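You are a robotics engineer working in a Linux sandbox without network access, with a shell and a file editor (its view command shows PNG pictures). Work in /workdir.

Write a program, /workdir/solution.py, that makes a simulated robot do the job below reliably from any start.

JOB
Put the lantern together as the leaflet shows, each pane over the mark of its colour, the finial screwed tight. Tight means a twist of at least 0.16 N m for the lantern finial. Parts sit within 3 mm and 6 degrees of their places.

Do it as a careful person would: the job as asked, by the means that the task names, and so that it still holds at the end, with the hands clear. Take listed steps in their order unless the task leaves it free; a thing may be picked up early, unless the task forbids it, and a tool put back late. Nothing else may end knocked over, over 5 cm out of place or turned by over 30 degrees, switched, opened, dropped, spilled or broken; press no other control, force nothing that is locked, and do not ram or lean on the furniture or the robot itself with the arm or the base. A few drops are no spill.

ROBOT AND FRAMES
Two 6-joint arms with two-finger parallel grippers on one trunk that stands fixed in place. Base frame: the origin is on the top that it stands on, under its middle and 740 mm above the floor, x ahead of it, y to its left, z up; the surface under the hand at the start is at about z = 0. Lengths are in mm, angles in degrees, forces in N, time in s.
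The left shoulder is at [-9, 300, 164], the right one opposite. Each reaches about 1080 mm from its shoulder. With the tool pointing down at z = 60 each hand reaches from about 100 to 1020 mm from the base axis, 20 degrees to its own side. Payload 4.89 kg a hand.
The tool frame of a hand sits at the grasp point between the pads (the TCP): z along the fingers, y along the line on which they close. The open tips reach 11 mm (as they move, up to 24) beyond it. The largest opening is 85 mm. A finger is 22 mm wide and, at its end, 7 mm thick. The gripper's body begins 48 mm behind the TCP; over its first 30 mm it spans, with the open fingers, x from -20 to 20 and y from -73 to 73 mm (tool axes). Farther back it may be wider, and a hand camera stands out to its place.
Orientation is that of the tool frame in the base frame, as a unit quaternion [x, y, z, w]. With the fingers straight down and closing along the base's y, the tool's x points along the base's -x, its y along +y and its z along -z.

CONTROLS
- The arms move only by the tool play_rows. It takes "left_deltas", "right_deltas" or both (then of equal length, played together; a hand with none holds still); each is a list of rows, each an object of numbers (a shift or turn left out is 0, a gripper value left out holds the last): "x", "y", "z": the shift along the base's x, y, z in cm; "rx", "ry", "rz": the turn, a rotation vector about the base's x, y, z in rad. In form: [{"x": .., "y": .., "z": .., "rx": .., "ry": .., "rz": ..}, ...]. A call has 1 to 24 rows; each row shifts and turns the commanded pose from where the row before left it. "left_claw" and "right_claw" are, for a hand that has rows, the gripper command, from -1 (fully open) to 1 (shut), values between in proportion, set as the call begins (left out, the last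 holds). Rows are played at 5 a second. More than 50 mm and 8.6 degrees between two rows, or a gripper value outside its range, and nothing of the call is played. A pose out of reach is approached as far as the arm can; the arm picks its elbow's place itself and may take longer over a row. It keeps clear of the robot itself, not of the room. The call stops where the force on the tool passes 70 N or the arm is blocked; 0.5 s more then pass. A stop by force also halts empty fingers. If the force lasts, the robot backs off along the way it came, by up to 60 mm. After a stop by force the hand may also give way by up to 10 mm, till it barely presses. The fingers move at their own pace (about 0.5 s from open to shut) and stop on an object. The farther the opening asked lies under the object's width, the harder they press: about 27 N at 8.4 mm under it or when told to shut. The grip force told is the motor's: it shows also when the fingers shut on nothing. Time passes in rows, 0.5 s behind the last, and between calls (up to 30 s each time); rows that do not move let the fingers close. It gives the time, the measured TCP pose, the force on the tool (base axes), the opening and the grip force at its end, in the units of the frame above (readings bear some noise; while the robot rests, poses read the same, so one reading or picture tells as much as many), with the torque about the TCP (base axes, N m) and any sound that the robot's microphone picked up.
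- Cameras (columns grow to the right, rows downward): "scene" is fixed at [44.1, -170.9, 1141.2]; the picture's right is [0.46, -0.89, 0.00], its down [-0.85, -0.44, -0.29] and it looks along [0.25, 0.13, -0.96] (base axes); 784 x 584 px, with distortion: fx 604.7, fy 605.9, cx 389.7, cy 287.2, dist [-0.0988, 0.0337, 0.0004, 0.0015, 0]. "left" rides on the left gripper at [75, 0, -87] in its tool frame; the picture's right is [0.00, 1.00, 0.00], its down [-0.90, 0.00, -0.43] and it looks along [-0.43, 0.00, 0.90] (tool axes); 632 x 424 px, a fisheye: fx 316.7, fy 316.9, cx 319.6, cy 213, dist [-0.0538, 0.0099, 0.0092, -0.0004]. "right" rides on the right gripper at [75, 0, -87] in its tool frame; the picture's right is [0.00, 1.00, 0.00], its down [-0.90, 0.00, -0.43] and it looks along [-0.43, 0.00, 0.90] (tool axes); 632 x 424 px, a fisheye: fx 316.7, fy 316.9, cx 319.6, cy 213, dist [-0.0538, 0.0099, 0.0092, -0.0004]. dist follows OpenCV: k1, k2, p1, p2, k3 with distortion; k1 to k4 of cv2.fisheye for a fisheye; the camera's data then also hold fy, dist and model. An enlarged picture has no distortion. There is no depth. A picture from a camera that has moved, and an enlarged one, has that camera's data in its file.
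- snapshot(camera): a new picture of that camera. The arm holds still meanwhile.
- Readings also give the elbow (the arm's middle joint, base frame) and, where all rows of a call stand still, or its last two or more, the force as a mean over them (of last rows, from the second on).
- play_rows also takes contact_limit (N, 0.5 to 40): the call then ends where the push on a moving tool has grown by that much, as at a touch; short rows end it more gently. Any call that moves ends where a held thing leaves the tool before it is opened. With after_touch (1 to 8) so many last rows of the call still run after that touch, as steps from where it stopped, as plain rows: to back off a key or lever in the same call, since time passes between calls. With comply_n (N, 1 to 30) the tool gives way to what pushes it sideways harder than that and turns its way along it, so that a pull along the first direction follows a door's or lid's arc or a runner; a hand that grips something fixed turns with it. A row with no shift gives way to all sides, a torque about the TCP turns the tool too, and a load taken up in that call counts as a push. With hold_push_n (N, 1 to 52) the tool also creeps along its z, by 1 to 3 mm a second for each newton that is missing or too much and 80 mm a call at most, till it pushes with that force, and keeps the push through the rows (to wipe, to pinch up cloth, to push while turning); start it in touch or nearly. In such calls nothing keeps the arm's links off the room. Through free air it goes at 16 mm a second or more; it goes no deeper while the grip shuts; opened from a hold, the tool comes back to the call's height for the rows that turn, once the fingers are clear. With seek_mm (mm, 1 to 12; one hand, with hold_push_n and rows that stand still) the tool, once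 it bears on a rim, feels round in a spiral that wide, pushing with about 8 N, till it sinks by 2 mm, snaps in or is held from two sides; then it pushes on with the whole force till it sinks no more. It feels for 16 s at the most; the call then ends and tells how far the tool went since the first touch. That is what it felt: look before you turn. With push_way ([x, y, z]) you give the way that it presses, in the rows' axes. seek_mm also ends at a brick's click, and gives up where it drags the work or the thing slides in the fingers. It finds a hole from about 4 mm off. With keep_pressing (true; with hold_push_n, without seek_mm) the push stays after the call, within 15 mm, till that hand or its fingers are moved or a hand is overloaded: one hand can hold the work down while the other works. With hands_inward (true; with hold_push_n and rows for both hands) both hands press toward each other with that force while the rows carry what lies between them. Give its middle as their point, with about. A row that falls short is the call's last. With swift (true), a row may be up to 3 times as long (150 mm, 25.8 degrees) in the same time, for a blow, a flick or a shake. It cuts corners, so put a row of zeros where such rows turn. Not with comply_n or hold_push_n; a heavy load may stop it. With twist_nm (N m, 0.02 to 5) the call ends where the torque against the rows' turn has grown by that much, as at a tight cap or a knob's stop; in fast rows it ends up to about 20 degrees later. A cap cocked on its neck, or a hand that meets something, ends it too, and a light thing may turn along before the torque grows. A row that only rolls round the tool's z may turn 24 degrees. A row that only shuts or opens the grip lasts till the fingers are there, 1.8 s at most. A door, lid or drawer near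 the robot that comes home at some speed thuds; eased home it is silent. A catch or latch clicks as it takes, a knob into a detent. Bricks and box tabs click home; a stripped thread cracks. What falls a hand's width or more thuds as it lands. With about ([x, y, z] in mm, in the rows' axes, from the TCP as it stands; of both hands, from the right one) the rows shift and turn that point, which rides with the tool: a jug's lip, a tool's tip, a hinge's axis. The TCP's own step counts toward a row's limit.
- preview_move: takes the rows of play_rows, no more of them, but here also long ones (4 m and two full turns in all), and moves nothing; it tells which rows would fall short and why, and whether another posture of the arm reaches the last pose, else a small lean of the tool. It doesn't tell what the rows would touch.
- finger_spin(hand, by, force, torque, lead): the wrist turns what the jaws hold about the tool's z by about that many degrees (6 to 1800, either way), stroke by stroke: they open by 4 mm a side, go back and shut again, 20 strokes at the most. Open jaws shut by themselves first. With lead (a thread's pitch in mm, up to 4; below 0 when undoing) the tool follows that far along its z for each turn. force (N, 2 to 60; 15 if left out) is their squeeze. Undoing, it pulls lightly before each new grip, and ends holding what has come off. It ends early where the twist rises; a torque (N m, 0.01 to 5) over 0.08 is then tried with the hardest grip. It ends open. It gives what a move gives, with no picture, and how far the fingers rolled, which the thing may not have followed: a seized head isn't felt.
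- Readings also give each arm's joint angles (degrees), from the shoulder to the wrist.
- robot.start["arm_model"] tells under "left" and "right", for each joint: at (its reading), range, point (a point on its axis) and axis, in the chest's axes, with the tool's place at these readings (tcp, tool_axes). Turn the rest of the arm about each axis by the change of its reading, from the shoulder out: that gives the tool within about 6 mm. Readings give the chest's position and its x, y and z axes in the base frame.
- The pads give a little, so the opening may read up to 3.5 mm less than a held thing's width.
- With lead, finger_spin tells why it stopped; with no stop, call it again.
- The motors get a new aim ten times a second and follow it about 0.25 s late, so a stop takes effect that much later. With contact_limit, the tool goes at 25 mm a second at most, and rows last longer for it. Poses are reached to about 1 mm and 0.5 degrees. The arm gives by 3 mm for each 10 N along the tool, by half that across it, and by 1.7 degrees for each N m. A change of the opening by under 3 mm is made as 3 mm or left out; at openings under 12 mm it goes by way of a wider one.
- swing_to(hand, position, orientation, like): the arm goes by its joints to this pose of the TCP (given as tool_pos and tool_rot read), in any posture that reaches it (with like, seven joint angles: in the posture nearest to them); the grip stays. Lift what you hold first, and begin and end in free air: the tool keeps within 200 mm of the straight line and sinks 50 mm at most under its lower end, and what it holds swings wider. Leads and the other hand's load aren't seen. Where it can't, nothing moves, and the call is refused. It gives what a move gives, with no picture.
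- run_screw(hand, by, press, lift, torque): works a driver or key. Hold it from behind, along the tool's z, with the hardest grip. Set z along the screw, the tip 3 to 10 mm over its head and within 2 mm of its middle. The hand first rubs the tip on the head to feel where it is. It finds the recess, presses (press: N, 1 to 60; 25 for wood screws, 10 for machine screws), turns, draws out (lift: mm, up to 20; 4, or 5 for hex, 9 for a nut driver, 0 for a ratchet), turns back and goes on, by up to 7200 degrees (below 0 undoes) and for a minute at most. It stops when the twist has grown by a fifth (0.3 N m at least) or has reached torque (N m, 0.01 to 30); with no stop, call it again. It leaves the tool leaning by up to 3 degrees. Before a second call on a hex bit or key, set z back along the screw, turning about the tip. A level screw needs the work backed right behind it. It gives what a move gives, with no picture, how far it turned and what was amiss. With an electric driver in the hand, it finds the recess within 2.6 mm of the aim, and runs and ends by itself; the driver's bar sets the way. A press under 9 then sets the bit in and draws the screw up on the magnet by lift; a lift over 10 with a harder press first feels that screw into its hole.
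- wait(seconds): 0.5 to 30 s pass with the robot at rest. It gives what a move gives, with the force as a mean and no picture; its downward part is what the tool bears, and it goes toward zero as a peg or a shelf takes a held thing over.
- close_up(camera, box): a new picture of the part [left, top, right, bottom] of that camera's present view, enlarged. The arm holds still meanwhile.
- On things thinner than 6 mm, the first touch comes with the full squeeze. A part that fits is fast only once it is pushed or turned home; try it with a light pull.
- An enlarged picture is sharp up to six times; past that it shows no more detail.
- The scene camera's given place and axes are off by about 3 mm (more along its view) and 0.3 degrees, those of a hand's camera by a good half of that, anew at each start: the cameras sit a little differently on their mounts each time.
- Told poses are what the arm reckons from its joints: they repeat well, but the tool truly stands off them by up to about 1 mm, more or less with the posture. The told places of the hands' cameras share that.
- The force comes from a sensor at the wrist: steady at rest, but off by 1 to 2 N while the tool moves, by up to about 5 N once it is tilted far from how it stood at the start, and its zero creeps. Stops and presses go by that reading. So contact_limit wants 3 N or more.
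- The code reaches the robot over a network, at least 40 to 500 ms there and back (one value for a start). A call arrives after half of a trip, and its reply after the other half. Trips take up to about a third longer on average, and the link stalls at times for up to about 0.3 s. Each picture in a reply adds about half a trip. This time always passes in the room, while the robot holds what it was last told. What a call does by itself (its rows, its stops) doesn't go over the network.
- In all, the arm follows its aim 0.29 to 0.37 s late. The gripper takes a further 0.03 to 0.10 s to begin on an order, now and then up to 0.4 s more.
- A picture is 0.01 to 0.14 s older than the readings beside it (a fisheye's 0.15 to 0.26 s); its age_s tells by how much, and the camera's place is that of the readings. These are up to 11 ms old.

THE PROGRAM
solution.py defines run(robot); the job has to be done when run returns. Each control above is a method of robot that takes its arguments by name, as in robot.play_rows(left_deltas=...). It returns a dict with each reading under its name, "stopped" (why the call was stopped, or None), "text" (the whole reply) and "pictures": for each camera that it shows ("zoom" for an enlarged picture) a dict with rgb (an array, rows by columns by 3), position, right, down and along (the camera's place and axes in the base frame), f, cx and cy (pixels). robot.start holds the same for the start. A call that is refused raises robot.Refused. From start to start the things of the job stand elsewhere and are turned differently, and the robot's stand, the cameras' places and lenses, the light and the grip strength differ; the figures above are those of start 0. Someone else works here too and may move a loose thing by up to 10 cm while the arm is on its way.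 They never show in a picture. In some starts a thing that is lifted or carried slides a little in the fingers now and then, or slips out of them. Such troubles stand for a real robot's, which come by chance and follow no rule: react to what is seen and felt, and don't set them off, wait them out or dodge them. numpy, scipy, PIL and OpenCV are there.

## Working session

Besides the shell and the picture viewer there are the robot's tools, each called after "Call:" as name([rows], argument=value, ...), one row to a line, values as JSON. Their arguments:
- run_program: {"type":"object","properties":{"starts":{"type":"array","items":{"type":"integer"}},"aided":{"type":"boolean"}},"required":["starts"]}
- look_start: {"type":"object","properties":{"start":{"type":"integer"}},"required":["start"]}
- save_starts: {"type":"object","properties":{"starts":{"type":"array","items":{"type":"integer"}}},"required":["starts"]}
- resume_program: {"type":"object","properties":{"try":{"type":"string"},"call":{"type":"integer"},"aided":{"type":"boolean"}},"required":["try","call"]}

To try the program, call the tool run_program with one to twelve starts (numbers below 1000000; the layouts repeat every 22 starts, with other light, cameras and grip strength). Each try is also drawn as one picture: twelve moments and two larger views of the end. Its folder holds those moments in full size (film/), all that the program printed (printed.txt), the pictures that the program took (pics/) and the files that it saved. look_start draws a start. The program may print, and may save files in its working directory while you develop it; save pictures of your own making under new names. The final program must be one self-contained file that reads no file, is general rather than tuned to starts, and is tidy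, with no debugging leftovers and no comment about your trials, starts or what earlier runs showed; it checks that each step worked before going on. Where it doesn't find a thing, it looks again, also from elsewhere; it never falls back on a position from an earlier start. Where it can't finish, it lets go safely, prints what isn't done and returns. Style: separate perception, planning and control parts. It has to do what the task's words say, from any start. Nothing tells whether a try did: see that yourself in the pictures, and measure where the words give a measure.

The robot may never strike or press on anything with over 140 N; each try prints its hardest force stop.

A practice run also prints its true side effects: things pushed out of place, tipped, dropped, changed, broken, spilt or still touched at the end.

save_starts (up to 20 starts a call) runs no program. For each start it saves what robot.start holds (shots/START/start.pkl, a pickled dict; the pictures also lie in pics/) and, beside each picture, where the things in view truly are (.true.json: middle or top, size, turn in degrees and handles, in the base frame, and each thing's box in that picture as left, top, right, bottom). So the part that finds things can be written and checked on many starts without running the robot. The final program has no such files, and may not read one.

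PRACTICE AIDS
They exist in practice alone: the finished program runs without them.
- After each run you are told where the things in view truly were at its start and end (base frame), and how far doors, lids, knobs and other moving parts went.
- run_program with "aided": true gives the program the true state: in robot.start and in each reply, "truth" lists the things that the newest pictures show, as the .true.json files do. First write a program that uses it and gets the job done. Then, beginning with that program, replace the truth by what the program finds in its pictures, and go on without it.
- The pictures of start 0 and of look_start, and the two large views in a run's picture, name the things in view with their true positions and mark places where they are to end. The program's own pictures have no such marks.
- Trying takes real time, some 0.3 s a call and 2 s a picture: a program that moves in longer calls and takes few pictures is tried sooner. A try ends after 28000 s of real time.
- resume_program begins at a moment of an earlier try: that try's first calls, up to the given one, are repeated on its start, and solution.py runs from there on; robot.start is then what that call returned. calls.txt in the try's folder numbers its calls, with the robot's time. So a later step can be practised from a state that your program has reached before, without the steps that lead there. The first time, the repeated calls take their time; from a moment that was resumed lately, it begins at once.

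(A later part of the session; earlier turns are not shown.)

Call:
run_program(starts=[374,375,376,377,378,379,380,381,382,383,384,385], aided=true)

```text
start 374: the program ran to its end; ended at 1273 s after 375 calls; force stops 0; side effects: none; picture: runs/046_start374/film.png
truly, at the start (base frame, mm): lantern frame middle [326.0, -89.0, 58.0], turned 148.0 degrees; lantern pane middle [238.0, -290.0, 58.0], turned 12.0 degrees; lantern pane middle [359.0, 127.0, 58.0], turned 11.0 degrees; lantern roof middle [186.0, 239.0, 61.0], turned -156.0 degrees; lantern pane middle [369.0, 80.0, 58.0], turned 11.0 degrees; lantern pane middle [228.0, -243.0, 58.0], turned 12.0 degrees; lantern candle middle [245.0, -566.0, 36.0], turned 7.0 degrees; lantern pane middle [350.0, 174.0, 58.0], turned 11.0 degrees; lantern pane middle [248.0, -337.0, 58.0], turned 12.0 degrees; lantern pane middle [341.0, 221.0, 58.0], turned 11.0 degrees; candle cup middle [373.0, -283.0, 15.0], turned -28.0 degrees; lantern dome middle [472.0, -248.0, 17.0], turned -145.0 degrees; lantern pane middle [258.0, -384.0, 58.0], turned 12.0 degrees; lantern finial middle [391.0, -431.0, 13.0], turned -137.0 degrees; leaflet middle [626.0, -106.0, 133.0], turned -89.0 degrees; pane holder middle [355.0, 150.0, 14.0], turned -79.0 degrees
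truly, at the end (base frame, mm): lantern frame middle [326.0, -89.0, 58.0], turned 148.0 degrees; lantern pane middle [294.0, -142.0, 70.0], turned -32.0 degrees; lantern pane middle [387.0, -75.0, 70.0], turned 103.0 degrees; lantern roof middle [326.0, -89.0, 168.0], turned 149.0 degrees; lantern pane middle [359.0, -38.0, 70.0], turned -32.0 degrees; lantern pane middle [340.0, -151.0, 70.0], turned 13.0 degrees; lantern candle middle [326.0, -90.0, 65.0], turned 5.0 degrees; lantern pane middle [274.0, -57.0, 70.0], turned -122.0 degrees; lantern pane middle [265.0, -104.0, 70.0], turned 103.0 degrees; lantern pane middle [313.0, -29.0, 70.0], turned 13.0 degrees; candle cup middle [326.0, -90.0, 39.0], turned -44.0 degrees; lantern dome middle [326.0, -89.0, 199.0], turned -134.0 degrees; lantern pane middle [379.0, -123.0, 70.0], turned 58.0 degrees; lantern finial middle [326.0, -89.0, 235.0], turned 64.0 degrees; pane holder middle [243.0, -313.0, 14.0], turned -78.0 degrees

start 375: the program ran to its end; ended at 1759 s after 526 calls; force stops 0; side effects: none; picture: runs/046_start375/film.png
truly, at the start (base frame, mm): lantern frame middle [188.0, -96.0, 58.0], turned 95.0 degrees; lantern pane middle [202.0, -342.0, 58.0], turned -8.0 degrees; lantern pane middle [189.0, 106.0, 58.0], turned 3.0 degrees; lantern roof middle [272.0, 370.0, 61.0], turned 97.0 degrees; lantern pane middle [191.0, 58.0, 58.0], turned 3.0 degrees; lantern pane middle [208.0, -295.0, 58.0], turned -8.0 degrees; lantern candle middle [309.0, -133.0, 36.0], turned -14.0 degrees; lantern pane middle [186.0, 154.0, 58.0], turned 3.0 degrees; lantern pane middle [196.0, -390.0, 58.0], turned -8.0 degrees; lantern pane middle [184.0, 202.0, 58.0], turned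 3.0 degrees; candle cup middle [328.0, -290.0, 15.0], turned -146.0 degrees; lantern pane middle [189.0, -437.0, 58.0], turned -8.0 degrees; lantern finial middle [326.0, -610.0, 13.0], turned 41.0 degrees; leaflet middle [549.0, -13.0, 133.0], turned -102.0 degrees
truly, at the end (base frame, mm): lantern frame middle [188.0, -96.0, 58.0], turned 94.0 degrees; lantern pane middle [126.0, -99.0, 70.0], turned 94.0 degrees; lantern pane middle [141.0, -54.0, 70.0], turned 49.0 degrees; lantern roof middle [188.0, -96.0, 168.0], turned 49.0 degrees; lantern pane middle [249.0, -92.0, 70.0], turned -86.0 degrees; lantern pane middle [147.0, -143.0, 70.0], turned -41.0 degrees; lantern candle middle [188.0, -96.0, 65.0], turned -40.0 degrees; lantern pane middle [184.0, -35.0, 70.0], turned 4.0 degrees; lantern pane middle [234.0, -136.0, 70.0], turned 49.0 degrees; lantern pane middle [229.0, -50.0, 70.0], turned -41.0 degrees; lantern dome middle [188.0, -96.0, 199.0], turned -168.0 degrees; lantern pane middle [192.0, -157.0, 70.0], turned 4.0 degrees; lantern finial middle [188.0, -96.0, 235.0], turned 31.0 degrees
roof: it does not go home

start 376: the program ran to its end; ended at 1132 s after 356 calls; force stops 0; side effects: none; picture: runs/046_start376/film.png
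truly, at the start (base frame, mm): lantern frame middle [286.0, -203.0, 58.0], turned -144.0 degrees; lantern pane middle [270.0, -415.0, 58.0], turned -2.0 degrees; lantern pane middle [351.0, -3.0, 58.0], turned 14.0 degrees; lantern roof middle [186.0, 151.0, 61.0], turned 0.0 degrees; lantern pane middle [363.0, -50.0, 58.0], turned 14.0 degrees; lantern pane middle [272.0, -367.0, 58.0], turned -2.0 degrees; lantern candle middle [196.0, -604.0, 36.0], turned 70.0 degrees; lantern pane middle [339.0, 43.0, 58.0], turned 14.0 degrees; lantern pane middle [268.0, -463.0, 58.0], turned -2.0 degrees; lantern pane middle [327.0, 90.0, 58.0], turned 14.0 degrees; candle cup middle [364.0, -516.0, 15.0], turned 56.0 degrees; lantern dome middle [387.0, -745.0, 17.0], turned -25.0 degrees; lantern pane middle [266.0, -511.0, 58.0], turned -2.0 degrees; lantern finial middle [371.0, -599.0, 13.0], turned -151.0 degrees; leaflet middle [531.0, -102.0, 133.0], turned -86.0 degrees; pane holder middle [345.0, 20.0, 14.0], turned -76.0 degrees
truly, at the end (base frame, mm): lantern frame middle [285.0, -203.0, 58.0], turned -144.0 degrees; lantern pane middle [322.0, -252.0, 70.0], turned 36.0 degrees; lantern roof middle [285.0, -203.0, 168.0], turned -7.0 degrees; lantern pane middle [248.0, -153.0, 70.0], turned 36.0 degrees; lantern pane middle [224.0, -194.0, 70.0], turned -99.0 degrees; lantern pane middle [277.0, -264.0, 70.0], turned -9.0 degrees; lantern pane middle [346.0, -212.0, 70.0], turned 81.0 degrees; candle cup middle [285.0, -202.0, 39.0], turned 142.0 degrees; lantern dome middle [285.0, -203.0, 199.0], turned 59.0 degrees; lantern pane middle [236.0, -240.0, 70.0], turned -54.0 degrees; lantern finial middle [285.0, -203.0, 235.0], turned 4.0 degrees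; pane holder middle [269.0, -439.0, 14.0], turned -92.0 degrees; leaflet middle [531.0, -102.0, 133.0], turned -86.0 degrees

start 377: the program ran to its end; ended at 1201 s after 373 calls; force stops 0; side effects: none; picture: runs/046_start377/film.png
truly, at the start (base frame, mm): lantern frame middle [404.0, 7.0, 58.0], turned 4.0 degrees; lantern pane middle [138.0, -178.0, 58.0], turned 23.0 degrees; lantern pane middle [247.0, 109.0, 58.0], turned 8.0 degrees; lantern roof middle [359.0, 456.0, 61.0], turned -108.0 degrees; lantern pane middle [253.0, 62.0, 58.0], turned 8.0 degrees; lantern pane middle [120.0, -133.0, 58.0], turned 23.0 degrees; lantern candle middle [369.0, -303.0, 36.0], turned 153.0 degrees; lantern pane middle [240.0, 157.0, 58.0], turned 8.0 degrees; lantern pane middle [157.0, -222.0, 58.0], turned 23.0 degrees; lantern pane middle [233.0, 204.0, 58.0], turned 8.0 degrees; candle cup middle [362.0, -426.0, 15.0], turned -70.0 degrees; lantern dome middle [323.0, -125.0, 17.0], turned -3.0 degrees; lantern pane middle [175.0, -266.0, 58.0], turned 23.0 degrees; lantern finial middle [496.0, -372.0, 13.0], turned -56.0 degrees; leaflet middle [648.0, -34.0, 133.0], turned -91.0 degrees; pane holder middle [243.0, 133.0, 14.0], turned -82.0 degrees
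truly, at the end (base frame, mm): lantern frame middle [405.0, 6.0, 58.0], turned 4.0 degrees; lantern pane middle [410.0, -56.0, 70.0], turned 4.0 degrees; lantern pane middle [446.0, 53.0, 70.0], turned -41.0 degrees; lantern roof middle [405.0, 6.0, 168.0], turned -175.0 degrees; lantern pane middle [401.0, 67.0, 70.0], turned 4.0 degrees; lantern pane middle [451.0, -34.0, 70.0], turned 49.0 degrees; lantern candle middle [405.0, 5.0, 65.0], turned 171.0 degrees; lantern pane middle [344.0, 1.0, 70.0], turned -86.0 degrees; lantern pane middle [365.0, -41.0, 70.0], turned 139.0 degrees; lantern pane middle [359.0, 47.0, 70.0], turned 49.0 degrees; candle cup middle [405.0, 6.0, 39.0], turned -82.0 degrees; lantern dome middle [405.0, 6.0, 199.0], turned -16.0 degrees; lantern pane middle [467.0, 10.0, 70.0], turned 94.0 degrees; lantern finial middle [405.0, 6.0, 235.0], turned 141.0 degrees

start 378: the program ran to its end; ended at 1377 s after 386 calls; force stops 0; side effects: none; picture: runs/046_start378/film.png
truly, at the start (base frame, mm): lantern frame middle [304.0, -140.0, 58.0], turned 58.0 degrees; lantern pane middle [324.0, -355.0, 58.0], turned 28.0 degrees; lantern pane middle [288.0, 61.0, 58.0], turned -7.0 degrees; lantern roof middle [355.0, 335.0, 61.0], turned 87.0 degrees; lantern pane middle [282.0, 13.0, 58.0], turned -7.0 degrees; lantern pane middle [302.0, -313.0, 58.0], turned 28.0 degrees; lantern candle middle [196.0, -361.0, 36.0], turned 25.0 degrees; lantern pane middle [294.0, 108.0, 58.0], turned -7.0 degrees; lantern pane middle [347.0, -397.0, 58.0], turned 28.0 degrees; lantern pane middle [300.0, 156.0, 58.0], turned -7.0 degrees; candle cup middle [187.0, -581.0, 15.0], turned 129.0 degrees; lantern dome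 middle [472.0, -647.0, 17.0], turned 51.0 degrees; lantern pane middle [369.0, -440.0, 58.0], turned 28.0 degrees; lantern finial middle [258.0, -634.0, 13.0], turned -7.0 degrees; leaflet middle [585.0, -106.0, 133.0], turned -93.0 degrees; pane holder middle [291.0, 85.0, 14.0], turned -97.0 degrees
truly, at the end (base frame, mm): lantern frame middle [305.0, -139.0, 58.0], turned 58.0 degrees; lantern pane middle [252.0, -105.0, 70.0], turned 58.0 degrees; lantern pane middle [291.0, -78.0, 70.0], turned 13.0 degrees; lantern roof middle [305.0, -139.0, 168.0], turned 103.0 degrees; lantern pane middle [358.0, -172.0, 70.0], turned 58.0 degrees; lantern pane middle [365.0, -124.0, 70.0], turned 103.0 degrees; lantern candle middle [305.0, -139.0, 65.0], turned 22.0 degrees; lantern pane middle [338.0, -87.0, 70.0], turned -32.0 degrees; lantern pane middle [319.0, -199.0, 70.0], turned 13.0 degrees; lantern pane middle [245.0, -154.0, 70.0], turned -77.0 degrees; lantern dome middle [305.0, -140.0, 199.0], turned 93.0 degrees; lantern pane middle [272.0, -191.0, 70.0], turned -32.0 degrees; lantern finial middle [305.0, -139.0, 235.0], turned -29.0 degrees; pane holder middle [335.0, -375.0, 14.0], turned -62.0 degrees

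start 379: the program ran to its end; ended at 1462 s after 441 calls; force stops 0; side effects: none; picture: runs/046_start379/film.png
truly, at the start (base frame, mm): lantern frame middle [287.0, 86.0, 58.0], turned -95.0 degrees; lantern pane middle [340.0, -94.0, 58.0], turned -11.0 degrees; lantern pane middle [204.0, 276.0, 58.0], turned -10.0 degrees; lantern roof middle [363.0, 527.0, 61.0], turned -8.0 degrees; lantern pane middle [196.0, 229.0, 58.0], turned -10.0 degrees; lantern pane middle [349.0, -47.0, 58.0], turned -11.0 degrees; lantern candle middle [198.0, -366.0, 36.0], turned 54.0 degrees; lantern pane middle [213.0, 323.0, 58.0], turned -10.0 degrees; lantern pane middle [332.0, -142.0, 58.0], turned -11.0 degrees; lantern pane middle [221.0, 371.0, 58.0], turned -10.0 degrees; candle cup middle [519.0, -87.0, 15.0], turned -39.0 degrees; lantern dome middle [300.0, -390.0, 17.0], turned -73.0 degrees; lantern pane middle [323.0, -189.0, 58.0], turned -11.0 degrees; lantern finial middle [115.0, -183.0, 13.0], turned 64.0 degrees; leaflet middle [607.0, 186.0, 133.0], turned -82.0 degrees; pane holder middle [336.0, -118.0, 14.0], turned -101.0 degrees
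truly, at the end (base frame, mm): lantern frame middle [287.0, 85.0, 58.0], turned -94.0 degrees; lantern pane middle [348.0, 81.0, 70.0], turned -94.0 degrees; lantern pane middle [245.0, 133.0, 70.0], turned -139.0 degrees; lantern roof middle [286.0, 85.0, 168.0], turned -50.0 degrees; lantern pane middle [224.0, 90.0, 70.0], turned -94.0 degrees; lantern pane middle [239.0, 45.0, 70.0], turned -49.0 degrees; lantern candle middle [286.0, 86.0, 65.0], turned 48.0 degrees; lantern pane middle [291.0, 147.0, 70.0], turned -4.0 degrees; lantern pane middle [327.0, 39.0, 70.0], turned 41.0 degrees; lantern pane middle [334.0, 125.0, 70.0], turned -49.0 degrees; lantern dome middle [286.0, 85.0, 199.0], turned -35.0 degrees; lantern pane middle [282.0, 24.0, 70.0], turned -4.0 degrees; lantern finial middle [286.0, 85.0, 235.0], turned 99.0 degrees; leaflet middle [607.0, 186.0, 133.0], turned -82.0 degrees
roof: it slipped out of the fingers
roof: it slipped out of the fingers
roof: the fingers did not close on it
roof: the roof is not where it was

start 380: the program ran to its end; ended at 1221 s after 343 calls; force stops 0; side effects: none; picture: runs/046_start380/film.png
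truly, at the start (base frame, mm): lantern frame middle [313.0, 198.0, 58.0], turned 6.0 degrees; lantern pane middle [249.0, 21.0, 58.0], turned 36.0 degrees; lantern pane middle [388.0, 386.0, 58.0], turned 9.0 degrees; lantern roof middle [305.0, 673.0, 61.0], turned 93.0 degrees; lantern pane middle [396.0, 339.0, 58.0], turned 9.0 degrees; lantern pane middle [221.0, 60.0, 58.0], turned 36.0 degrees; lantern candle middle [166.0, -269.0, 36.0], turned 171.0 degrees; lantern pane middle [381.0, 434.0, 58.0], turned 9.0 degrees; lantern pane middle [277.0, -18.0, 58.0], turned 36.0 degrees; lantern pane middle [374.0, 481.0, 58.0], turned 9.0 degrees; candle cup middle [414.0, -194.0, 15.0], turned 87.0 degrees; lantern dome middle [334.0, -322.0, 17.0], turned 4.0 degrees; lantern pane middle [305.0, -57.0, 58.0], turned 36.0 degrees; lantern finial middle [493.0, -6.0, 13.0], turned -3.0 degrees; leaflet middle [607.0, 317.0, 133.0], turned -108.0 degrees; pane holder middle [385.0, 410.0, 14.0], turned -81.0 degrees
truly, at the end (base frame, mm): lantern frame middle [313.0, 198.0, 58.0], turned 6.0 degrees; lantern pane middle [321.0, 136.0, 70.0], turned 6.0 degrees; lantern pane middle [275.0, 149.0, 70.0], turned -38.0 degrees; lantern roof middle [313.0, 198.0, 168.0], turned 7.0 degrees; lantern pane middle [307.0, 259.0, 70.0], turned 6.0 degrees; lantern pane middle [362.0, 159.0, 70.0], turned 51.0 degrees; lantern pane middle [251.0, 191.0, 70.0], turned -84.0 degrees; lantern pane middle [352.0, 246.0, 70.0], turned 141.0 degrees; lantern pane middle [265.0, 236.0, 70.0], turned 52.0 degrees; candle cup middle [313.0, 197.0, 39.0], turned 93.0 degrees; lantern dome middle [313.0, 198.0, 199.0], turned 26.0 degrees; lantern pane middle [374.0, 204.0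, 70.0], turned 96.0 degrees; lantern finial middle [313.0, 198.0, 235.0], turned 131.0 degrees; leaflet middle [607.0, 317.0, 133.0], turned -108.0 degrees; pane holder middle [385.0, 410.0, 14.0], turned -81.0 degrees

start 381: the program ran to its end; ended at 1517 s after 428 calls; force stops 0; side effects: none; picture: runs/046_start381/film.png
truly, at the start (base frame, mm): lantern frame middle [243.0, 174.0, 58.0], turned -86.0 degrees; lantern pane middle [280.0, 3.0, 58.0], turned -3.0 degrees; lantern pane middle [187.0, 360.0, 58.0], turned -16.0 degrees; lantern roof middle [193.0, 654.0, 61.0], turned 84.0 degrees; lantern pane middle [174.0, 313.0, 58.0], turned -16.0 degrees; lantern pane middle [282.0, 51.0, 58.0], turned -3.0 degrees; lantern candle middle [324.0, -238.0, 36.0], turned 141.0 degrees; lantern pane middle [200.0, 406.0, 58.0], turned -16.0 degrees; lantern pane middle [278.0, -45.0, 58.0], turned -3.0 degrees; lantern pane middle [213.0, 452.0, 58.0], turned -16.0 degrees; candle cup middle [489.0, -9.0, 15.0], turned -163.0 degrees; lantern dome middle [416.0, -206.0, 17.0], turned 170.0 degrees; lantern pane middle [275.0, -93.0, 58.0], turned -3.0 degrees; lantern finial middle [85.0, -2.0, 13.0], turned -136.0 degrees; pane holder middle [194.0, 383.0, 14.0], turned -106.0 degrees; pane holder middle [279.0, -21.0, 14.0], turned -93.0 degrees
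truly, at the end (base frame, mm): lantern frame middle [243.0, 174.0, 58.0], turned -86.0 degrees; lantern pane middle [306.0, 178.0, 70.0], turned -86.0 degrees; lantern pane middle [196.0, 216.0, 70.0], turned -131.0 degrees; lantern roof middle [243.0, 175.0, 168.0], turned -42.0 degrees; lantern pane middle [182.0, 170.0, 70.0], turned -86.0 degrees; lantern pane middle [203.0, 128.0, 70.0], turned -41.0 degrees; lantern candle middle [244.0, 174.0, 65.0], turned 145.0 degrees; lantern pane middle [240.0, 236.0, 70.0], turned -176.0 degrees; lantern pane middle [290.0, 134.0, 70.0], turned 49.0 degrees; lantern pane middle [285.0, 221.0, 70.0], turned -41.0 degrees; candle cup middle [244.0, 174.0, 39.0], turned -171.0 degrees; lantern dome middle [243.0, 175.0, 199.0], turned 178.0 degrees; lantern pane middle [247.0, 113.0, 70.0], turned 4.0 degrees; lantern finial middle [243.0, 175.0, 235.0], turned -14.0 degrees; leaflet middle [530.0, 323.0, 133.0], turned -93.0 degrees

start 382: the program ran to its end; ended at 1246 s after 373 calls; force stops 0; side effects: none; picture: runs/046_start382/film.png
truly, at the start (base frame, mm): lantern frame middle [280.0, -78.0, 58.0], turned 82.0 degrees; lantern pane middle [275.0, -251.0, 58.0], turned 0.0 degrees; lantern pane middle [267.0, 178.0, 58.0], turned -15.0 degrees; lantern roof middle [423.0, 419.0, 61.0], turned -126.0 degrees; lantern pane middle [254.0, 132.0, 58.0], turned -15.0 degrees; lantern pane middle [275.0, -203.0, 58.0], turned 0.0 degrees; lantern candle middle [385.0, -209.0, 36.0], turned 134.0 degrees; lantern pane middle [279.0, 225.0, 58.0], turned -15.0 degrees; lantern pane middle [275.0, -299.0, 58.0], turned 0.0 degrees; lantern pane middle [291.0, 271.0, 58.0], turned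 -15.0 degrees; candle cup middle [129.0, -306.0, 15.0], turned 25.0 degrees; lantern dome middle [479.0, -443.0, 17.0], turned -113.0 degrees; lantern pane middle [275.0, -347.0, 58.0], turned 0.0 degrees; lantern finial middle [309.0, -515.0, 13.0], turned 100.0 degrees; leaflet middle [610.0, 26.0, 133.0], turned -99.0 degrees; pane holder middle [273.0, 201.0, 14.0], turned -105.0 degrees
truly, at the end (base frame, mm): lantern frame middle [280.0, -78.0, 58.0], turned 82.0 degrees; lantern pane middle [341.0, -86.0, 70.0], turned 83.0 degrees; lantern pane middle [242.0, -30.0, 70.0], turned 37.0 degrees; lantern roof middle [280.0, -78.0, 168.0], turned 128.0 degrees; lantern pane middle [218.0, -70.0, 70.0], turned -98.0 degrees; lantern pane middle [329.0, -40.0, 70.0], turned -52.0 degrees; lantern candle middle [281.0, -78.0, 65.0], turned 158.0 degrees; lantern pane middle [289.0, -16.0, 70.0], turned -8.0 degrees; lantern pane middle [318.0, -128.0, 70.0], turned 37.0 degrees; lantern pane middle [231.0, -116.0, 70.0], turned -53.0 degrees; candle cup middle [280.0, -79.0, 39.0], turned 47.0 degrees; lantern dome middle [280.0, -79.0, 199.0], turned -26.0 degrees; lantern pane middle [272.0, -140.0, 70.0], turned 173.0 degrees; lantern finial middle [280.0, -78.0, 235.0], turned 9.0 degrees; pane holder middle [275.0, -275.0, 14.0], turned -90.0 degrees

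start 383: the program ran to its end; ended at 1782 s after 512 calls; force stops 0; side effects: none; picture: runs/046_start383/film.png
truly, at the start (base frame, mm): lantern frame middle [343.0, -117.0, 58.0], turned -8.0 degrees; lantern pane middle [280.0, -299.0, 58.0], turned -4.0 degrees; lantern pane middle [332.0, 78.0, 58.0], turned 12.0 degrees; lantern roof middle [350.0, 364.0, 61.0], turned -94.0 degrees; lantern pane middle [342.0, 31.0, 58.0], turned 12.0 degrees; lantern pane middle [283.0, -251.0, 58.0], turned -4.0 degrees; lantern candle middle [455.0, -266.0, 36.0], turned 150.0 degrees; lantern pane middle [322.0, 125.0, 58.0], turned 12.0 degrees; lantern pane middle [277.0, -347.0, 58.0], turned -4.0 degrees; lantern pane middle [312.0, 172.0, 58.0], turned 12.0 degrees; candle cup middle [368.0, -331.0, 15.0], turned -6.0 degrees; lantern dome middle [183.0, -211.0, 17.0], turned -103.0 degrees; lantern pane middle [274.0, -395.0, 58.0], turned -4.0 degrees; lantern finial middle [300.0, -448.0, 13.0], turned 88.0 degrees; leaflet middle [639.0, -108.0, 133.0], turned -97.0 degrees; pane holder middle [279.0, -323.0, 14.0], turned -94.0 degrees
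truly, at the end (base frame, mm): lantern frame middle [344.0, -117.0, 58.0], turned -8.0 degrees; lantern pane middle [336.0, -179.0, 70.0], turned -8.0 degrees; lantern pane middle [393.0, -80.0, 70.0], turned -53.0 degrees; lantern roof middle [344.0, -117.0, 168.0], turned -98.0 degrees; lantern pane middle [352.0, -55.0, 70.0], turned -8.0 degrees; lantern pane middle [381.0, -167.0, 70.0], turned 37.0 degrees; lantern candle middle [343.0, -117.0, 65.0], turned -173.0 degrees; lantern pane middle [405.0, -125.0, 70.0], turned 82.0 degrees; lantern pane middle [294.0, -154.0, 70.0], turned -53.0 degrees; lantern pane middle [307.0, -68.0, 70.0], turned 37.0 degrees; lantern dome middle [343.0, -117.0, 199.0], turned -90.0 degrees; lantern pane middle [283.0, -108.0, 70.0], turned 82.0 degrees; lantern finial middle [344.0, -117.0, 235.0], turned -72.0 degrees; pane holder middle [279.0, -323.0, 14.0], turned -93.0 degrees
green pane: it slipped out of the fingers
green pane: it slipped out of the fingers
roof: the fingers did not close on it
roof: the roof is not where it was
roof: it slipped out of the fingers
finial: it slipped out of the fingers

start 384: the program ran to its end; ended at 1278 s after 394 calls; force stops 0; side effects: none; picture: runs/046_start384/film.png
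truly, at the start (base frame, mm): lantern frame middle [218.0, 208.0, 58.0], turned 55.0 degrees; lantern pane middle [224.0, -7.0, 58.0], turned -6.0 degrees; lantern pane middle [275.0, 401.0, 58.0], turned 0.0 degrees; lantern roof middle [200.0, 649.0, 61.0], turned 7.0 degrees; lantern pane middle [275.0, 353.0, 58.0], turned 0.0 degrees; lantern pane middle [229.0, 40.0, 58.0], turned -6.0 degrees; lantern candle middle [510.0, -313.0, 36.0], turned 9.0 degrees; lantern pane middle [275.0, 449.0, 58.0], turned 0.0 degrees; lantern pane middle [219.0, -55.0, 58.0], turned -6.0 degrees; lantern pane middle [275.0, 497.0, 58.0], turned 0.0 degrees; candle cup middle [499.0, -39.0, 15.0], turned 178.0 degrees; lantern dome middle [417.0, -226.0, 17.0], turned -39.0 degrees; lantern pane middle [215.0, -103.0, 58.0], turned -6.0 degrees; lantern finial middle [412.0, 8.0, 13.0], turned -43.0 degrees; pane holder middle [275.0, 425.0, 14.0], turned -90.0 degrees; leaflet middle [578.0, 296.0, 133.0], turned -104.0 degrees
truly, at the end (base frame, mm): lantern frame middle [237.0, 178.0, 58.0], turned 62.0 degrees; lantern pane middle [292.0, 149.0, 70.0], turned 61.0 degrees; lantern pane middle [219.0, 237.0, 70.0], turned -163.0 degrees; lantern roof middle [236.0, 178.0, 168.0], turned -119.0 degrees; lantern pane middle [182.0, 207.0, 70.0], turned 62.0 degrees; lantern pane middle [296.0, 195.0, 70.0], turned -73.0 degrees; lantern candle middle [237.0, 177.0, 65.0], turned 72.0 degrees; lantern pane middle [266.0, 232.0, 70.0], turned -28.0 degrees; lantern pane middle [255.0, 119.0, 70.0], turned 17.0 degrees; lantern pane middle [177.0, 160.0, 70.0], turned -73.0 degrees; candle cup middle [237.0, 178.0, 39.0], turned -147.0 degrees; lantern dome middle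 [237.0, 178.0, 199.0], turned -24.0 degrees; lantern pane middle [208.0, 124.0, 70.0], turned -28.0 degrees; lantern finial middle [236.0, 178.0, 235.0], turned 53.0 degrees; leaflet middle [578.0, 296.0, 133.0], turned -104.0 degrees; pane holder middle [275.0, 425.0, 14.0], turned -90.0 degrees

start 385: the program ran to its end; ended at 1375 s after 432 calls; force stops 0; side effects: none; picture: runs/046_start385/film.png
truly, at the start (base frame, mm): lantern frame middle [344.0, 3.0, 58.0], turned 99.0 degrees; lantern pane middle [249.0, -203.0, 58.0], turned -2.0 degrees; lantern pane middle [166.0, 169.0, 58.0], turned 12.0 degrees; lantern roof middle [301.0, 410.0, 61.0], turned -62.0 degrees; lantern pane middle [175.0, 122.0, 58.0], turned 12.0 degrees; lantern pane middle [251.0, -155.0, 58.0], turned -2.0 degrees; lantern candle middle [415.0, -198.0, 36.0], turned -141.0 degrees; lantern pane middle [156.0, 216.0, 58.0], turned 12.0 degrees; lantern pane middle [247.0, -251.0, 58.0], turned -2.0 degrees; lantern pane middle [146.0, 263.0, 58.0], turned 12.0 degrees; candle cup middle [66.0, -254.0, 15.0], turned -52.0 degrees; lantern dome middle [450.0, -387.0, 17.0], turned 103.0 degrees; lantern pane middle [245.0, -299.0, 58.0], turned -2.0 degrees; lantern finial middle [343.0, -281.0, 13.0], turned 17.0 degrees; leaflet middle [579.0, 17.0, 133.0], turned -89.0 degrees; pane holder middle [161.0, 192.0, 14.0], turned -78.0 degrees
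truly, at the end (base frame, mm): lantern frame middle [343.0, 4.0, 58.0], turned 99.0 degrees; lantern pane middle [282.0, -5.0, 70.0], turned 99.0 degrees; lantern pane middle [293.0, 40.0, 70.0], turned 54.0 degrees; lantern roof middle [343.0, 4.0, 168.0], turned -170.0 degrees; lantern pane middle [405.0, 14.0, 70.0], turned -81.0 degrees; lantern pane middle [306.0, -46.0, 70.0], turned -36.0 degrees; lantern candle middle [344.0, 3.0, 65.0], turned -133.0 degrees; lantern pane middle [353.0, -57.0, 70.0], turned 8.0 degrees; lantern pane middle [394.0, -32.0, 70.0], turned 54.0 degrees; lantern pane middle [379.0, 54.0, 70.0], turned -36.0 degrees; candle cup middle [344.0, 4.0, 39.0], turned -45.0 degrees; lantern dome middle [343.0, 4.0, 199.0], turned 83.0 degrees; lantern pane middle [334.0, 65.0, 70.0], turned 9.0 degrees; lantern finial middle [343.0, 4.0, 235.0], turned 102.0 degrees
dome: it slipped out of the fingers
```

```bash
cd /workdir; python3 dev/rev.py runs/046_start{375,379,383} | cut -c1-190
```

```text
===== runs/046_start375 [526] END t=2045
[66] survey done; bad searches 7
[129]   sink h8.7 red pane
[146]   sink h91.6 red pane
[150]   sink h91.8 red pane
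[154]   sink h92.1 red pane
[158]   sink h91.9 red pane
[187]   sink h4.0 yellow pane
[249]   sink h15.9 green pane
[282]   sink h4.0 green pane
[344]   in_hand d[-0.3, 0.2, -9.1, 0.0, 0.5, 1.4] roof [186.0, -96.4, 229.0] yaw49.8 lean0.7 s0.32 p0.97 v0.79 m-92 bad pic344 err[0.0, 0.6, -2.0] T(yaw103 tilt0)
[348]   sink h15.9 roof
[349]   in_hand d[-0.1, 0.7, -9.0, 0.2, 0.1, -0.6] roof [188.2, -94.6, 174.5] yaw48.3 lean0.4 s0.28 p0.94 v0.79 m-131 bad pic349 err[0.2, 1.4, -2.5] T(yaw103 tilt0)
[353]   sink h16.0 roof
[357]   sink h15.8 roof
[361]   sink h15.7 roof
[365]   sink h15.7 roof
[369]   sink h15.8 roof
[373]   sink h15.7 roof
[374]   in_hand d[-1.6, 0.2, -5.1, 0.0, 1.3, 2.6] roof [188.7, -94.1, 178.1] yaw51.6 lean1.3 s0.32 p0.97 v0.78 m-80 bad pic374 err[-0.3, 0.9, 1.1] T(yaw103 tilt0)
[378]   sink h15.2 roof
[382]   sink h15.7 roof
[386]   sink h15.7 roof
[390]   sink h15.8 roof
[394]   sink h15.6 roof
[398]   sink h15.8 roof
[399]   in_hand d[0.0, 0.3, -9.1, 0.0, 0.3, 1.3] roof [188.4, -91.3, 174.2] yaw49.8 lean0.2 s0.30 p0.97 v0.79 m-108 bad pic399 err[0.4, 0.7, -2.8] T(yaw103 tilt0)
[400]   !_place Setback it does not go home
[402]   in_hand d[-0.4, 0.2, -6.9, 0.0, 0.0, 0.3] roof [390.2, 360.2, 196.4] yaw0.4 lean0.3 s0.22 p0.81 v0.78 m-166 bad pic402 err[0.2, 0.2, -0.6] T(yaw55 tilt0)
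[408]   sink h6.6 roof
[440]   in_hand d[0.8, -0.5, -6.2, -0.1, -0.5, 3.0] roof [187.0, -95.6, 232.1] yaw-83.4 lean0.4 s0.80 p0.91 v0.78 m417 GOOD pic440 err[-1.0, -0.6, 0.1] T(yaw52 tilt0)
[477]   in_hand d[0.4, 0.4, 2.6, 0.0, 0.0, 0.0] dome [187.0, -95.7, 271.8] yaw48.9 lean0.4 s0.88 p0.96 v0.91 m135 GOOD pic477 err[1.0, 1.3, -1.2] T(yaw-167 tilt0)
[66]cup:l [87]candle:l [107]red:l [132]red:l [168]yellow:l [190]yellow:l [211]green:l [231]green:r40~ [260]green:r [285]blue:r [306]blue:l15 [327]roof:r~ [424]roof:l [447]dome:r40~ [467]dome
===== runs/046_start379 [441] END t=1643
[75] survey done; bad searches 11
[86]   in_hand d[0.3, 0.5, -6.3, 0.1, 0.0, 0.0] cup [285.7, 85.6, 146.8] yaw130.5 lean0.3 s0.96 p0.98 v0.87 m180 GOOD pic86 err[-0.3, -0.4, -0.2] T(yaw-14 tilt0)
[160]   sink h5.3 red pane
[185]   sink h4.2 yellow pane
[311]   STOP play_rows stopped in row 10 (left hand): the held thing left the tool; the commanded pose is now the measured one None
[312]   !try_to_go Setback it slipped out of the fingers
[312]   !_place Setback it slipped out of the fingers
[331]   STOP play_rows stopped in row 8 (left hand): the held thing left the tool; the commanded pose is now the measured one None
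[332]   !slide Setback it slipped out of the fingers
[332]   !_take Setback it slipped out of the fingers
[352]   !_take Setback the fingers did not close on it
[354]   measure roof [375.6, 392.9, 60.5] yaw8.7 lean0.1 s0.05 p0.40 v0.94 m-222 bad pic354 err[-18.4, -59.1, -0.5] T(yaw-44 tilt0)
[356]   !_take Setback the roof is not where it was
[370]   in_hand d[-1.1, 0.5, -5.5, 0.1, 0.4, 0.9] roof [285.3, 87.0, 232.0] yaw-48.4 lean0.5 s0.82 p0.92 v0.78 m429 GOOD pic370 err[0.3, 0.0, -1.0] T(yaw-48 tilt0)
[409]   in_hand d[1.9, -0.9, -0.7, 0.4, -0.3, -0.2] finial [490.6, -161.8, 89.6] yaw-60.3 lean0.7 s0.89 p0.96 v0.94 m102 GOOD pic409 err[0.6, -1.8, -1.4] T(yaw120 tilt1)
[75]cup:r [94]candle:l15 [115]red:l [137]red:r [163]yellow:r [188]yellow:r15 [210]green:r [231]green:r [252]blue:l [276]blue:r [299]roof:l [323]roof:l [343]roof:l [352]roof:l [356]roof:l [37
===== runs/046_start383 [512] END t=1996
[54] survey done; bad searches 2
[65]   in_hand d[0.3, -0.8, -4.9, -0.0, 0.0, 0.0] cup [343.0, -116.5, 148.0] yaw-143.3 lean0.2 s0.95 p1.00 v0.86 m178 GOOD pic65 err[0.0, 0.5, -1.0] T(yaw1 tilt0)
[187]   STOP play_rows stopped in row 5 (right hand): the held thing left the tool; the commanded pose is now the measured one None
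[188]   !slide Setback it slipped out of the fingers
[188]   !_take Setback it slipped out of the fingers
[221]   sink h4.1 green pane
[233]   STOP play_rows stopped in row 6 (left hand): the held thing left the tool; the commanded pose is now the measured one None
[234]   !slide Setback it slipped out of the fingers
[234]   !_take Setback it slipped out of the fingers
[351]   sink h5.8 blue pane
[364]   !_take Setback the fingers did not close on it
[366]   measure roof [346.7, 374.4, 60.4] yaw42.5 lean0.0 s0.13 p0.48 v0.94 m-195 bad pic366 err[-46.3, -36.6, -0.6] T(yaw-95 tilt0)
[368]   !_take Setback the roof is not where it was
[377]   STOP play_rows stopped in row 4 (left hand): the held thing left the tool; the commanded pose is now the measured one None
[378]   !try_to_go Setback it slipped out of the fingers
[378]   !_place Setback it slipped out of the fingers
[439]   STOP play_rows stopped in row 7 (right hand): the held thing left the tool; the commanded pose is now the measured one None
[440]   !slide Setback it slipped out of the fingers
[440]   !_take Setback it slipped out of the fingers
[54]cup:r [73]candle:r [92]red:r [113]red:l [135]yellow:l [156]yellow:r [178]green:r [199]green:r [224]green:l [261]green:l40~ [284]green:r [308]blue:r [330]blue:l [354]roof:l [364]roof:l [3
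```

```bash
cd /workdir && awk -F'[][]' '($2>=132 && $2<=168) || ($2>=327 && $2<=349)' runs/046_start375/log.txt | grep -v "slide off" | cut -c1-190; cat dev/lib2.py | head -70
```

```text
[132]   confirm d[-0.1, -0.1, -0.5] red pane [248.8, -91.3, 69.0] yaw-85.1 lean0.1 s0.81 p1.00 v0.70 m79 GOOD pic132 err[-1.2, 0.7, -1.0] T(yaw-85 tilt0)
[132] PICK red pane left at [199.0, -341.0, 57.0] tilt0 cost12 q[70.0, 43.0, 66.0, 109.0, 90.0, -118.0] t=365
[134]   measure rack [197.7, -366.5, 13.9] yaw172.6 lean0.0 s0.90 p1.00 v0.62 m401 GOOD pic134 err[-1.3, -0.5, -0.1] T(yaw-98 tilt0)
[134]     slot yellow pane [207.1, -295.1, 57.3] yaw172.4 lean0.2 s0.93 p0.72 v0.77 m26 GOOD pic134 err[-0.9, -0.1, -0.7] T(yaw-8 tilt0)
[134]     slot red pane [201.0, -342.8, 57.3] yaw173.2 lean0.2 s0.94 p0.94 v0.77 m145 GOOD pic134 err[-1.0, -0.8, -0.7] T(yaw-8 tilt0)
[134]     slot blue pane [194.6, -390.3, 57.3] yaw173.0 lean0.1 s0.93 p0.76 v0.78 m27 GOOD pic134 err[-1.4, -0.3, -0.7] T(yaw-8 tilt0)
[134]     slot green pane [188.7, -438.0, 57.4] yaw172.7 lean0.2 s0.86 p0.91 v0.78 m27 GOOD pic134 err[-0.3, -1.0, -0.6] T(yaw-8 tilt0)
[137]     feel left touched=False off[0.1, -0.1, -0.7] F[-0.1, 0.2, 0.8]
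[138]   grip 0 -> 4.0
[139] PUT final=True [125.0, -102.0, 24.0] lean0 cost1 q[68.0, 11.0, 113.0, 124.0, 90.0, -17.0]
[141]   measure frame [187.2, -97.1, 58.0] yaw94.3 lean0.0 s0.97 p1.00 v0.85 m481 GOOD pic141 err[-0.8, -1.1, 0.0] T(yaw94 tilt0)
[143]     feel left touched=False off[-0.3, -0.5, 0.2] F[0.0, 0.4, 0.0]
[145]     feel left touched=True off[-0.7, -0.5, 94.6] F[0.2, 0.9, 1.9]
[146]     feel left touched=True off[0.0, 0.0, 94.6] F[0.1, 0.8, 1.6]
[146]   sink h91.6 red pane
[148]     feel left touched=False off[0.1, 0.4, -0.5] F[-0.1, 0.2, 0.0]
[149]     feel left touched=True off[0.2, 0.2, 94.8] F[0.0, 0.6, 1.1]
[150]     feel left touched=True off[0.1, -0.1, 94.8] F[-0.4, 0.9, 1.3]
[150]   sink h91.8 red pane
[152]     feel left touched=False off[0.3, 0.1, -0.3] F[0.4, 0.3, 0.1]
[153]     feel left touched=True off[0.2, -0.0, 95.1] F[-0.1, 0.4, 1.6]
[154]     feel left touched=True off[-0.1, 0.5, 95.1] F[0.2, 0.0, 1.3]
[154]   sink h92.1 red pane
[156]     feel left touched=False off[-0.0, 0.3, 0.6] F[-0.1, 0.4, -0.1]
[157]     feel left touched=True off[-0.0, -0.1, 95.0] F[-0.2, 0.0, 1.3]
[158]     feel left touched=True off[0.1, 0.0, 94.9] F[-0.3, 0.4, 1.3]
[158]   sink h91.9 red pane
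[160]     feel left touched=False off[-0.0, 0.2, 0.2] F[0.0, 0.3, 0.1]
[165]     feel left touched=True off[-0.2, 0.2, 2.8] F[-0.5, 0.1, 1.4]
[165]   sink h-0.2 red pane
[166]   grip 13.0 -> 12.8
[168]   confirm d[0.4, -0.8, -0.1] red pane [125.8, -102.6, 69.4] yaw-85.2 lean0.5 s0.74 p0.92 v0.68 m61 GOOD pic168 err[-0.2, -3.6, -0.6] T(yaw95 tilt0)
[168] PICK yellow pane left at [183.0, 201.0, 57.0] tilt0 cost-7 q[28.0, -35.0, 150.0, 114.0, 90.0, 31.0] t=473
[327]   confirm d[-0.2, 0.2, -0.3] blue pane [233.1, -137.1, 69.2] yaw-131.2 lean0.2 s1.00 p1.00 v0.31 m56 GOOD pic327 err[-0.9, -1.1, -0.8] T(yaw49 tilt0)
[327] PICK roof right at [271.0, 370.0, 61.0] tilt0 cost-4 q[66.0, 51.0, 55.0, 106.0, 90.0, 13.0] t=1020
[332]   measure roof [271.3, 371.0, 60.5] yaw7.6 lean0.0 s0.91 p1.00 v0.94 m628 GOOD pic332 err[-0.7, 1.0, -0.5] T(yaw97 tilt0)
[336]     feel right touched=False off[0.3, 0.1, -0.4] F[0.0, 0.2, 0.6]
[337]   grip 0 -> 40.0
[338] PUT final=True [187.0, -97.0, 107.0] lean0 cost-11 q[46.0, -20.0, 130.0, 110.0, 90.0, -3.0]
[340]   search frame [174.6, -108.6, 58.0] yaw94.0 lean0.0 s0.00 p0.00 v0.00 m-0 bad pic340 err[-13.4, -12.6, -0.0] T(yaw94 tilt0)
[340]   measure frame [174.6, -108.6, 58.0] yaw94.0 lean0.0 s0.00 p0.00 v0.00 m-0 bad pic340 err[-13.4, -12.6, -0.0] T(yaw94 tilt0)
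[342]   measure frame [187.9, -95.2, 58.0] yaw93.9 lean0.0 s0.99 p1.00 v0.67 m208 GOOD pic342 err[-0.1, 0.8, -0.0] T(yaw94 tilt0)
[344]   in_hand d[-0.3, 0.2, -9.1, 0.0, 0.5, 1.4] roof [186.0, -96.4, 229.0] yaw49.8 lean0.7 s0.32 p0.97 v0.79 m-92 bad pic344 err[0.0, 0.6, -2.0] T(yaw103 tilt0)
[346]     feel right touched=False off[0.4, 0.2, 0.3] F[0.2, 0.5, -2.1]
[347]     feel right touched=True off[0.5, 0.1, 18.9] F[-0.3, 0.1, -1.7]
[348]     feel right touched=True off[0.2, 0.1, 18.9] F[0.1, 0.3, -1.5]
[348]   sink h15.9 roof
[349]   in_hand d[-0.1, 0.7, -9.0, 0.2, 0.1, -0.6] roof [188.2, -94.6, 174.5] yaw48.3 lean0.4 s0.28 p0.94 v0.79 m-131 bad pic349 err[0.2, 1.4, -2.5] T(yaw103 tilt0)
exec(open('/workdir/dev/lib.py').read())
LAY=json.load(open('/workdir/dev/layouts.json'))
KN={'frame':FRAME,'roof':ROOF,'holder':RACK,'leaflet':LEAFLET,'cup':CUP,'candle':CANDLE,'dome':DOME,'finial':FINIAL,'pane':PANES['red']}
def layout(s):
    L=[list(t) for t in LAY[str(s%22)]]
    if s%22==1 and not any(t[0]=='dome' for t in L): L.append(['dome',[38,-544,17],0])
    out=[]
    for n,c,y in L:
        if n=='holder' or any(t.kind is KN[n] and np.hypot(*(t.middle()[:2]-c[:2]))<20 for t in out): continue
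        P=shift(c[0],c[1],12 if n=='pane' else 0)@turn('z',y)
        if n=='finial': P=P@FINIAL.resting(90,0)
        out.append(Thing(KN[n],P))
    panes=[t for t in out if t.kind is KN['pane']]; fr=[t for t in out if t.kind is FRAME][0]
    for sg in (-1,1):
        g=sorted([p for p in panes if (p.pose[1,3]-fr.pose[1,3])*sg>0],key=lambda p:p.pose[1,3])
        assert len(g)==4,(s,len(g))
        out.append(Thing(RACK,shift(*np.mean([p.pose[:2,3] for p in g],0),0)@turn('z',heading(g[0].pose))))
        for p,c in zip(g[::int(sg)],('red','blue','green','yellow') if sg>0 else ('yellow','red','blue','green')): p.kind=PANES[c]
    return out

def room_at(run,n=None):
    D=dumps(run); d=D[n or max(D)]; R=Room(pickle.load(open('/workdir/shots/0/start.pkl','rb')))
    R.things=[Thing(KINDS[nm],p) for nm,p,_ in d['things']]
    fr=R.all_of(FRAME)[0]
    for t,(_,_,f) in zip(R.things,d['things']):
        if f: t.carrier=fr
        elif t.kind in PANES.values(): t.carrier=min(R.all_of(RACK),key=lambda r:distance(r.pose,t.pose))
    R.outline_table(); return R
```

```bash
cd /workdir && cat dev/lib.py | head -60; grep -l in_hand dev/*.py
```

```text
import sys,glob,json,pickle,time
sys.path.insert(0,'/workdir/dev')
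for f in sorted(glob.glob('/workdir/src/[a-z]_*.py')): exec(compile(open(f).read(),f,'exec'))
from PIL import Image
from cam import save,grid
def pic(f):
    if f.endswith('.pkl'):
        d=pickle.load(open(f,'rb')); return d['pic']
    p=json.load(open(f[:-4]+'.json')); p['rgb']=np.array(Image.open(f).convert('RGB')); return p
def draw(view,rgb,kind,pose,col=(0,255,0),screen=None,r=3,im=None):
    im=rgb.copy() if im is None else im
    t=Trace(view,kind,pose,screen or Solids(),320)
    off=view.edge_offsets(t.pixels,t.normals,4) if len(t.pixels) else []
    for (u,v),o in zip(t.pixels,off): cv2.circle(im,(int(round(u*4)),int(round(v*4))),r,col if abs(o)<2 else (255,0,255),-1,cv2.LINE_AA,2)
    return im
KINDS={k.name:k for k in [FRAME,ROOF,LEAFLET,RACK,DOME,CUP,CANDLE,FINIAL,*PANES.values()]}
def dumps(run):
    run=glob.glob(f'/workdir/runs/{run}')[0] if not run.startswith(('/','runs')) else run
    files=[f for f in sorted(glob.glob(f'{run}/pics/*.png'),key=lambda f:int(f.split('/')[-1].split('_')[0])) if '/000_' not in f]
    out={}
    with open(f'{run}/dump.pkl','rb') as f:
        for file in files or [None]*9999:
            try: d=pickle.load(f)
            except Exception: break
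            d['file']=file; out[d['n']]=d
    return out
def picfile(run,n): return dumps(run)[n]['file']
def mkview(d):
    p=pic(d['file']); c=inverse(Camera(p).pose)@d['pose']; v=View(d['side'],p,c if np.abs(c-HERE).max()>1e-4 else None,d['grey'],d['balls']); v.rgb=p['rgb']; return v
dev/drawlog.py
dev/log.py
dev/rev.py
dev/t17.py
dev/t18.py
dev/t20.py
dev/t32.py
```

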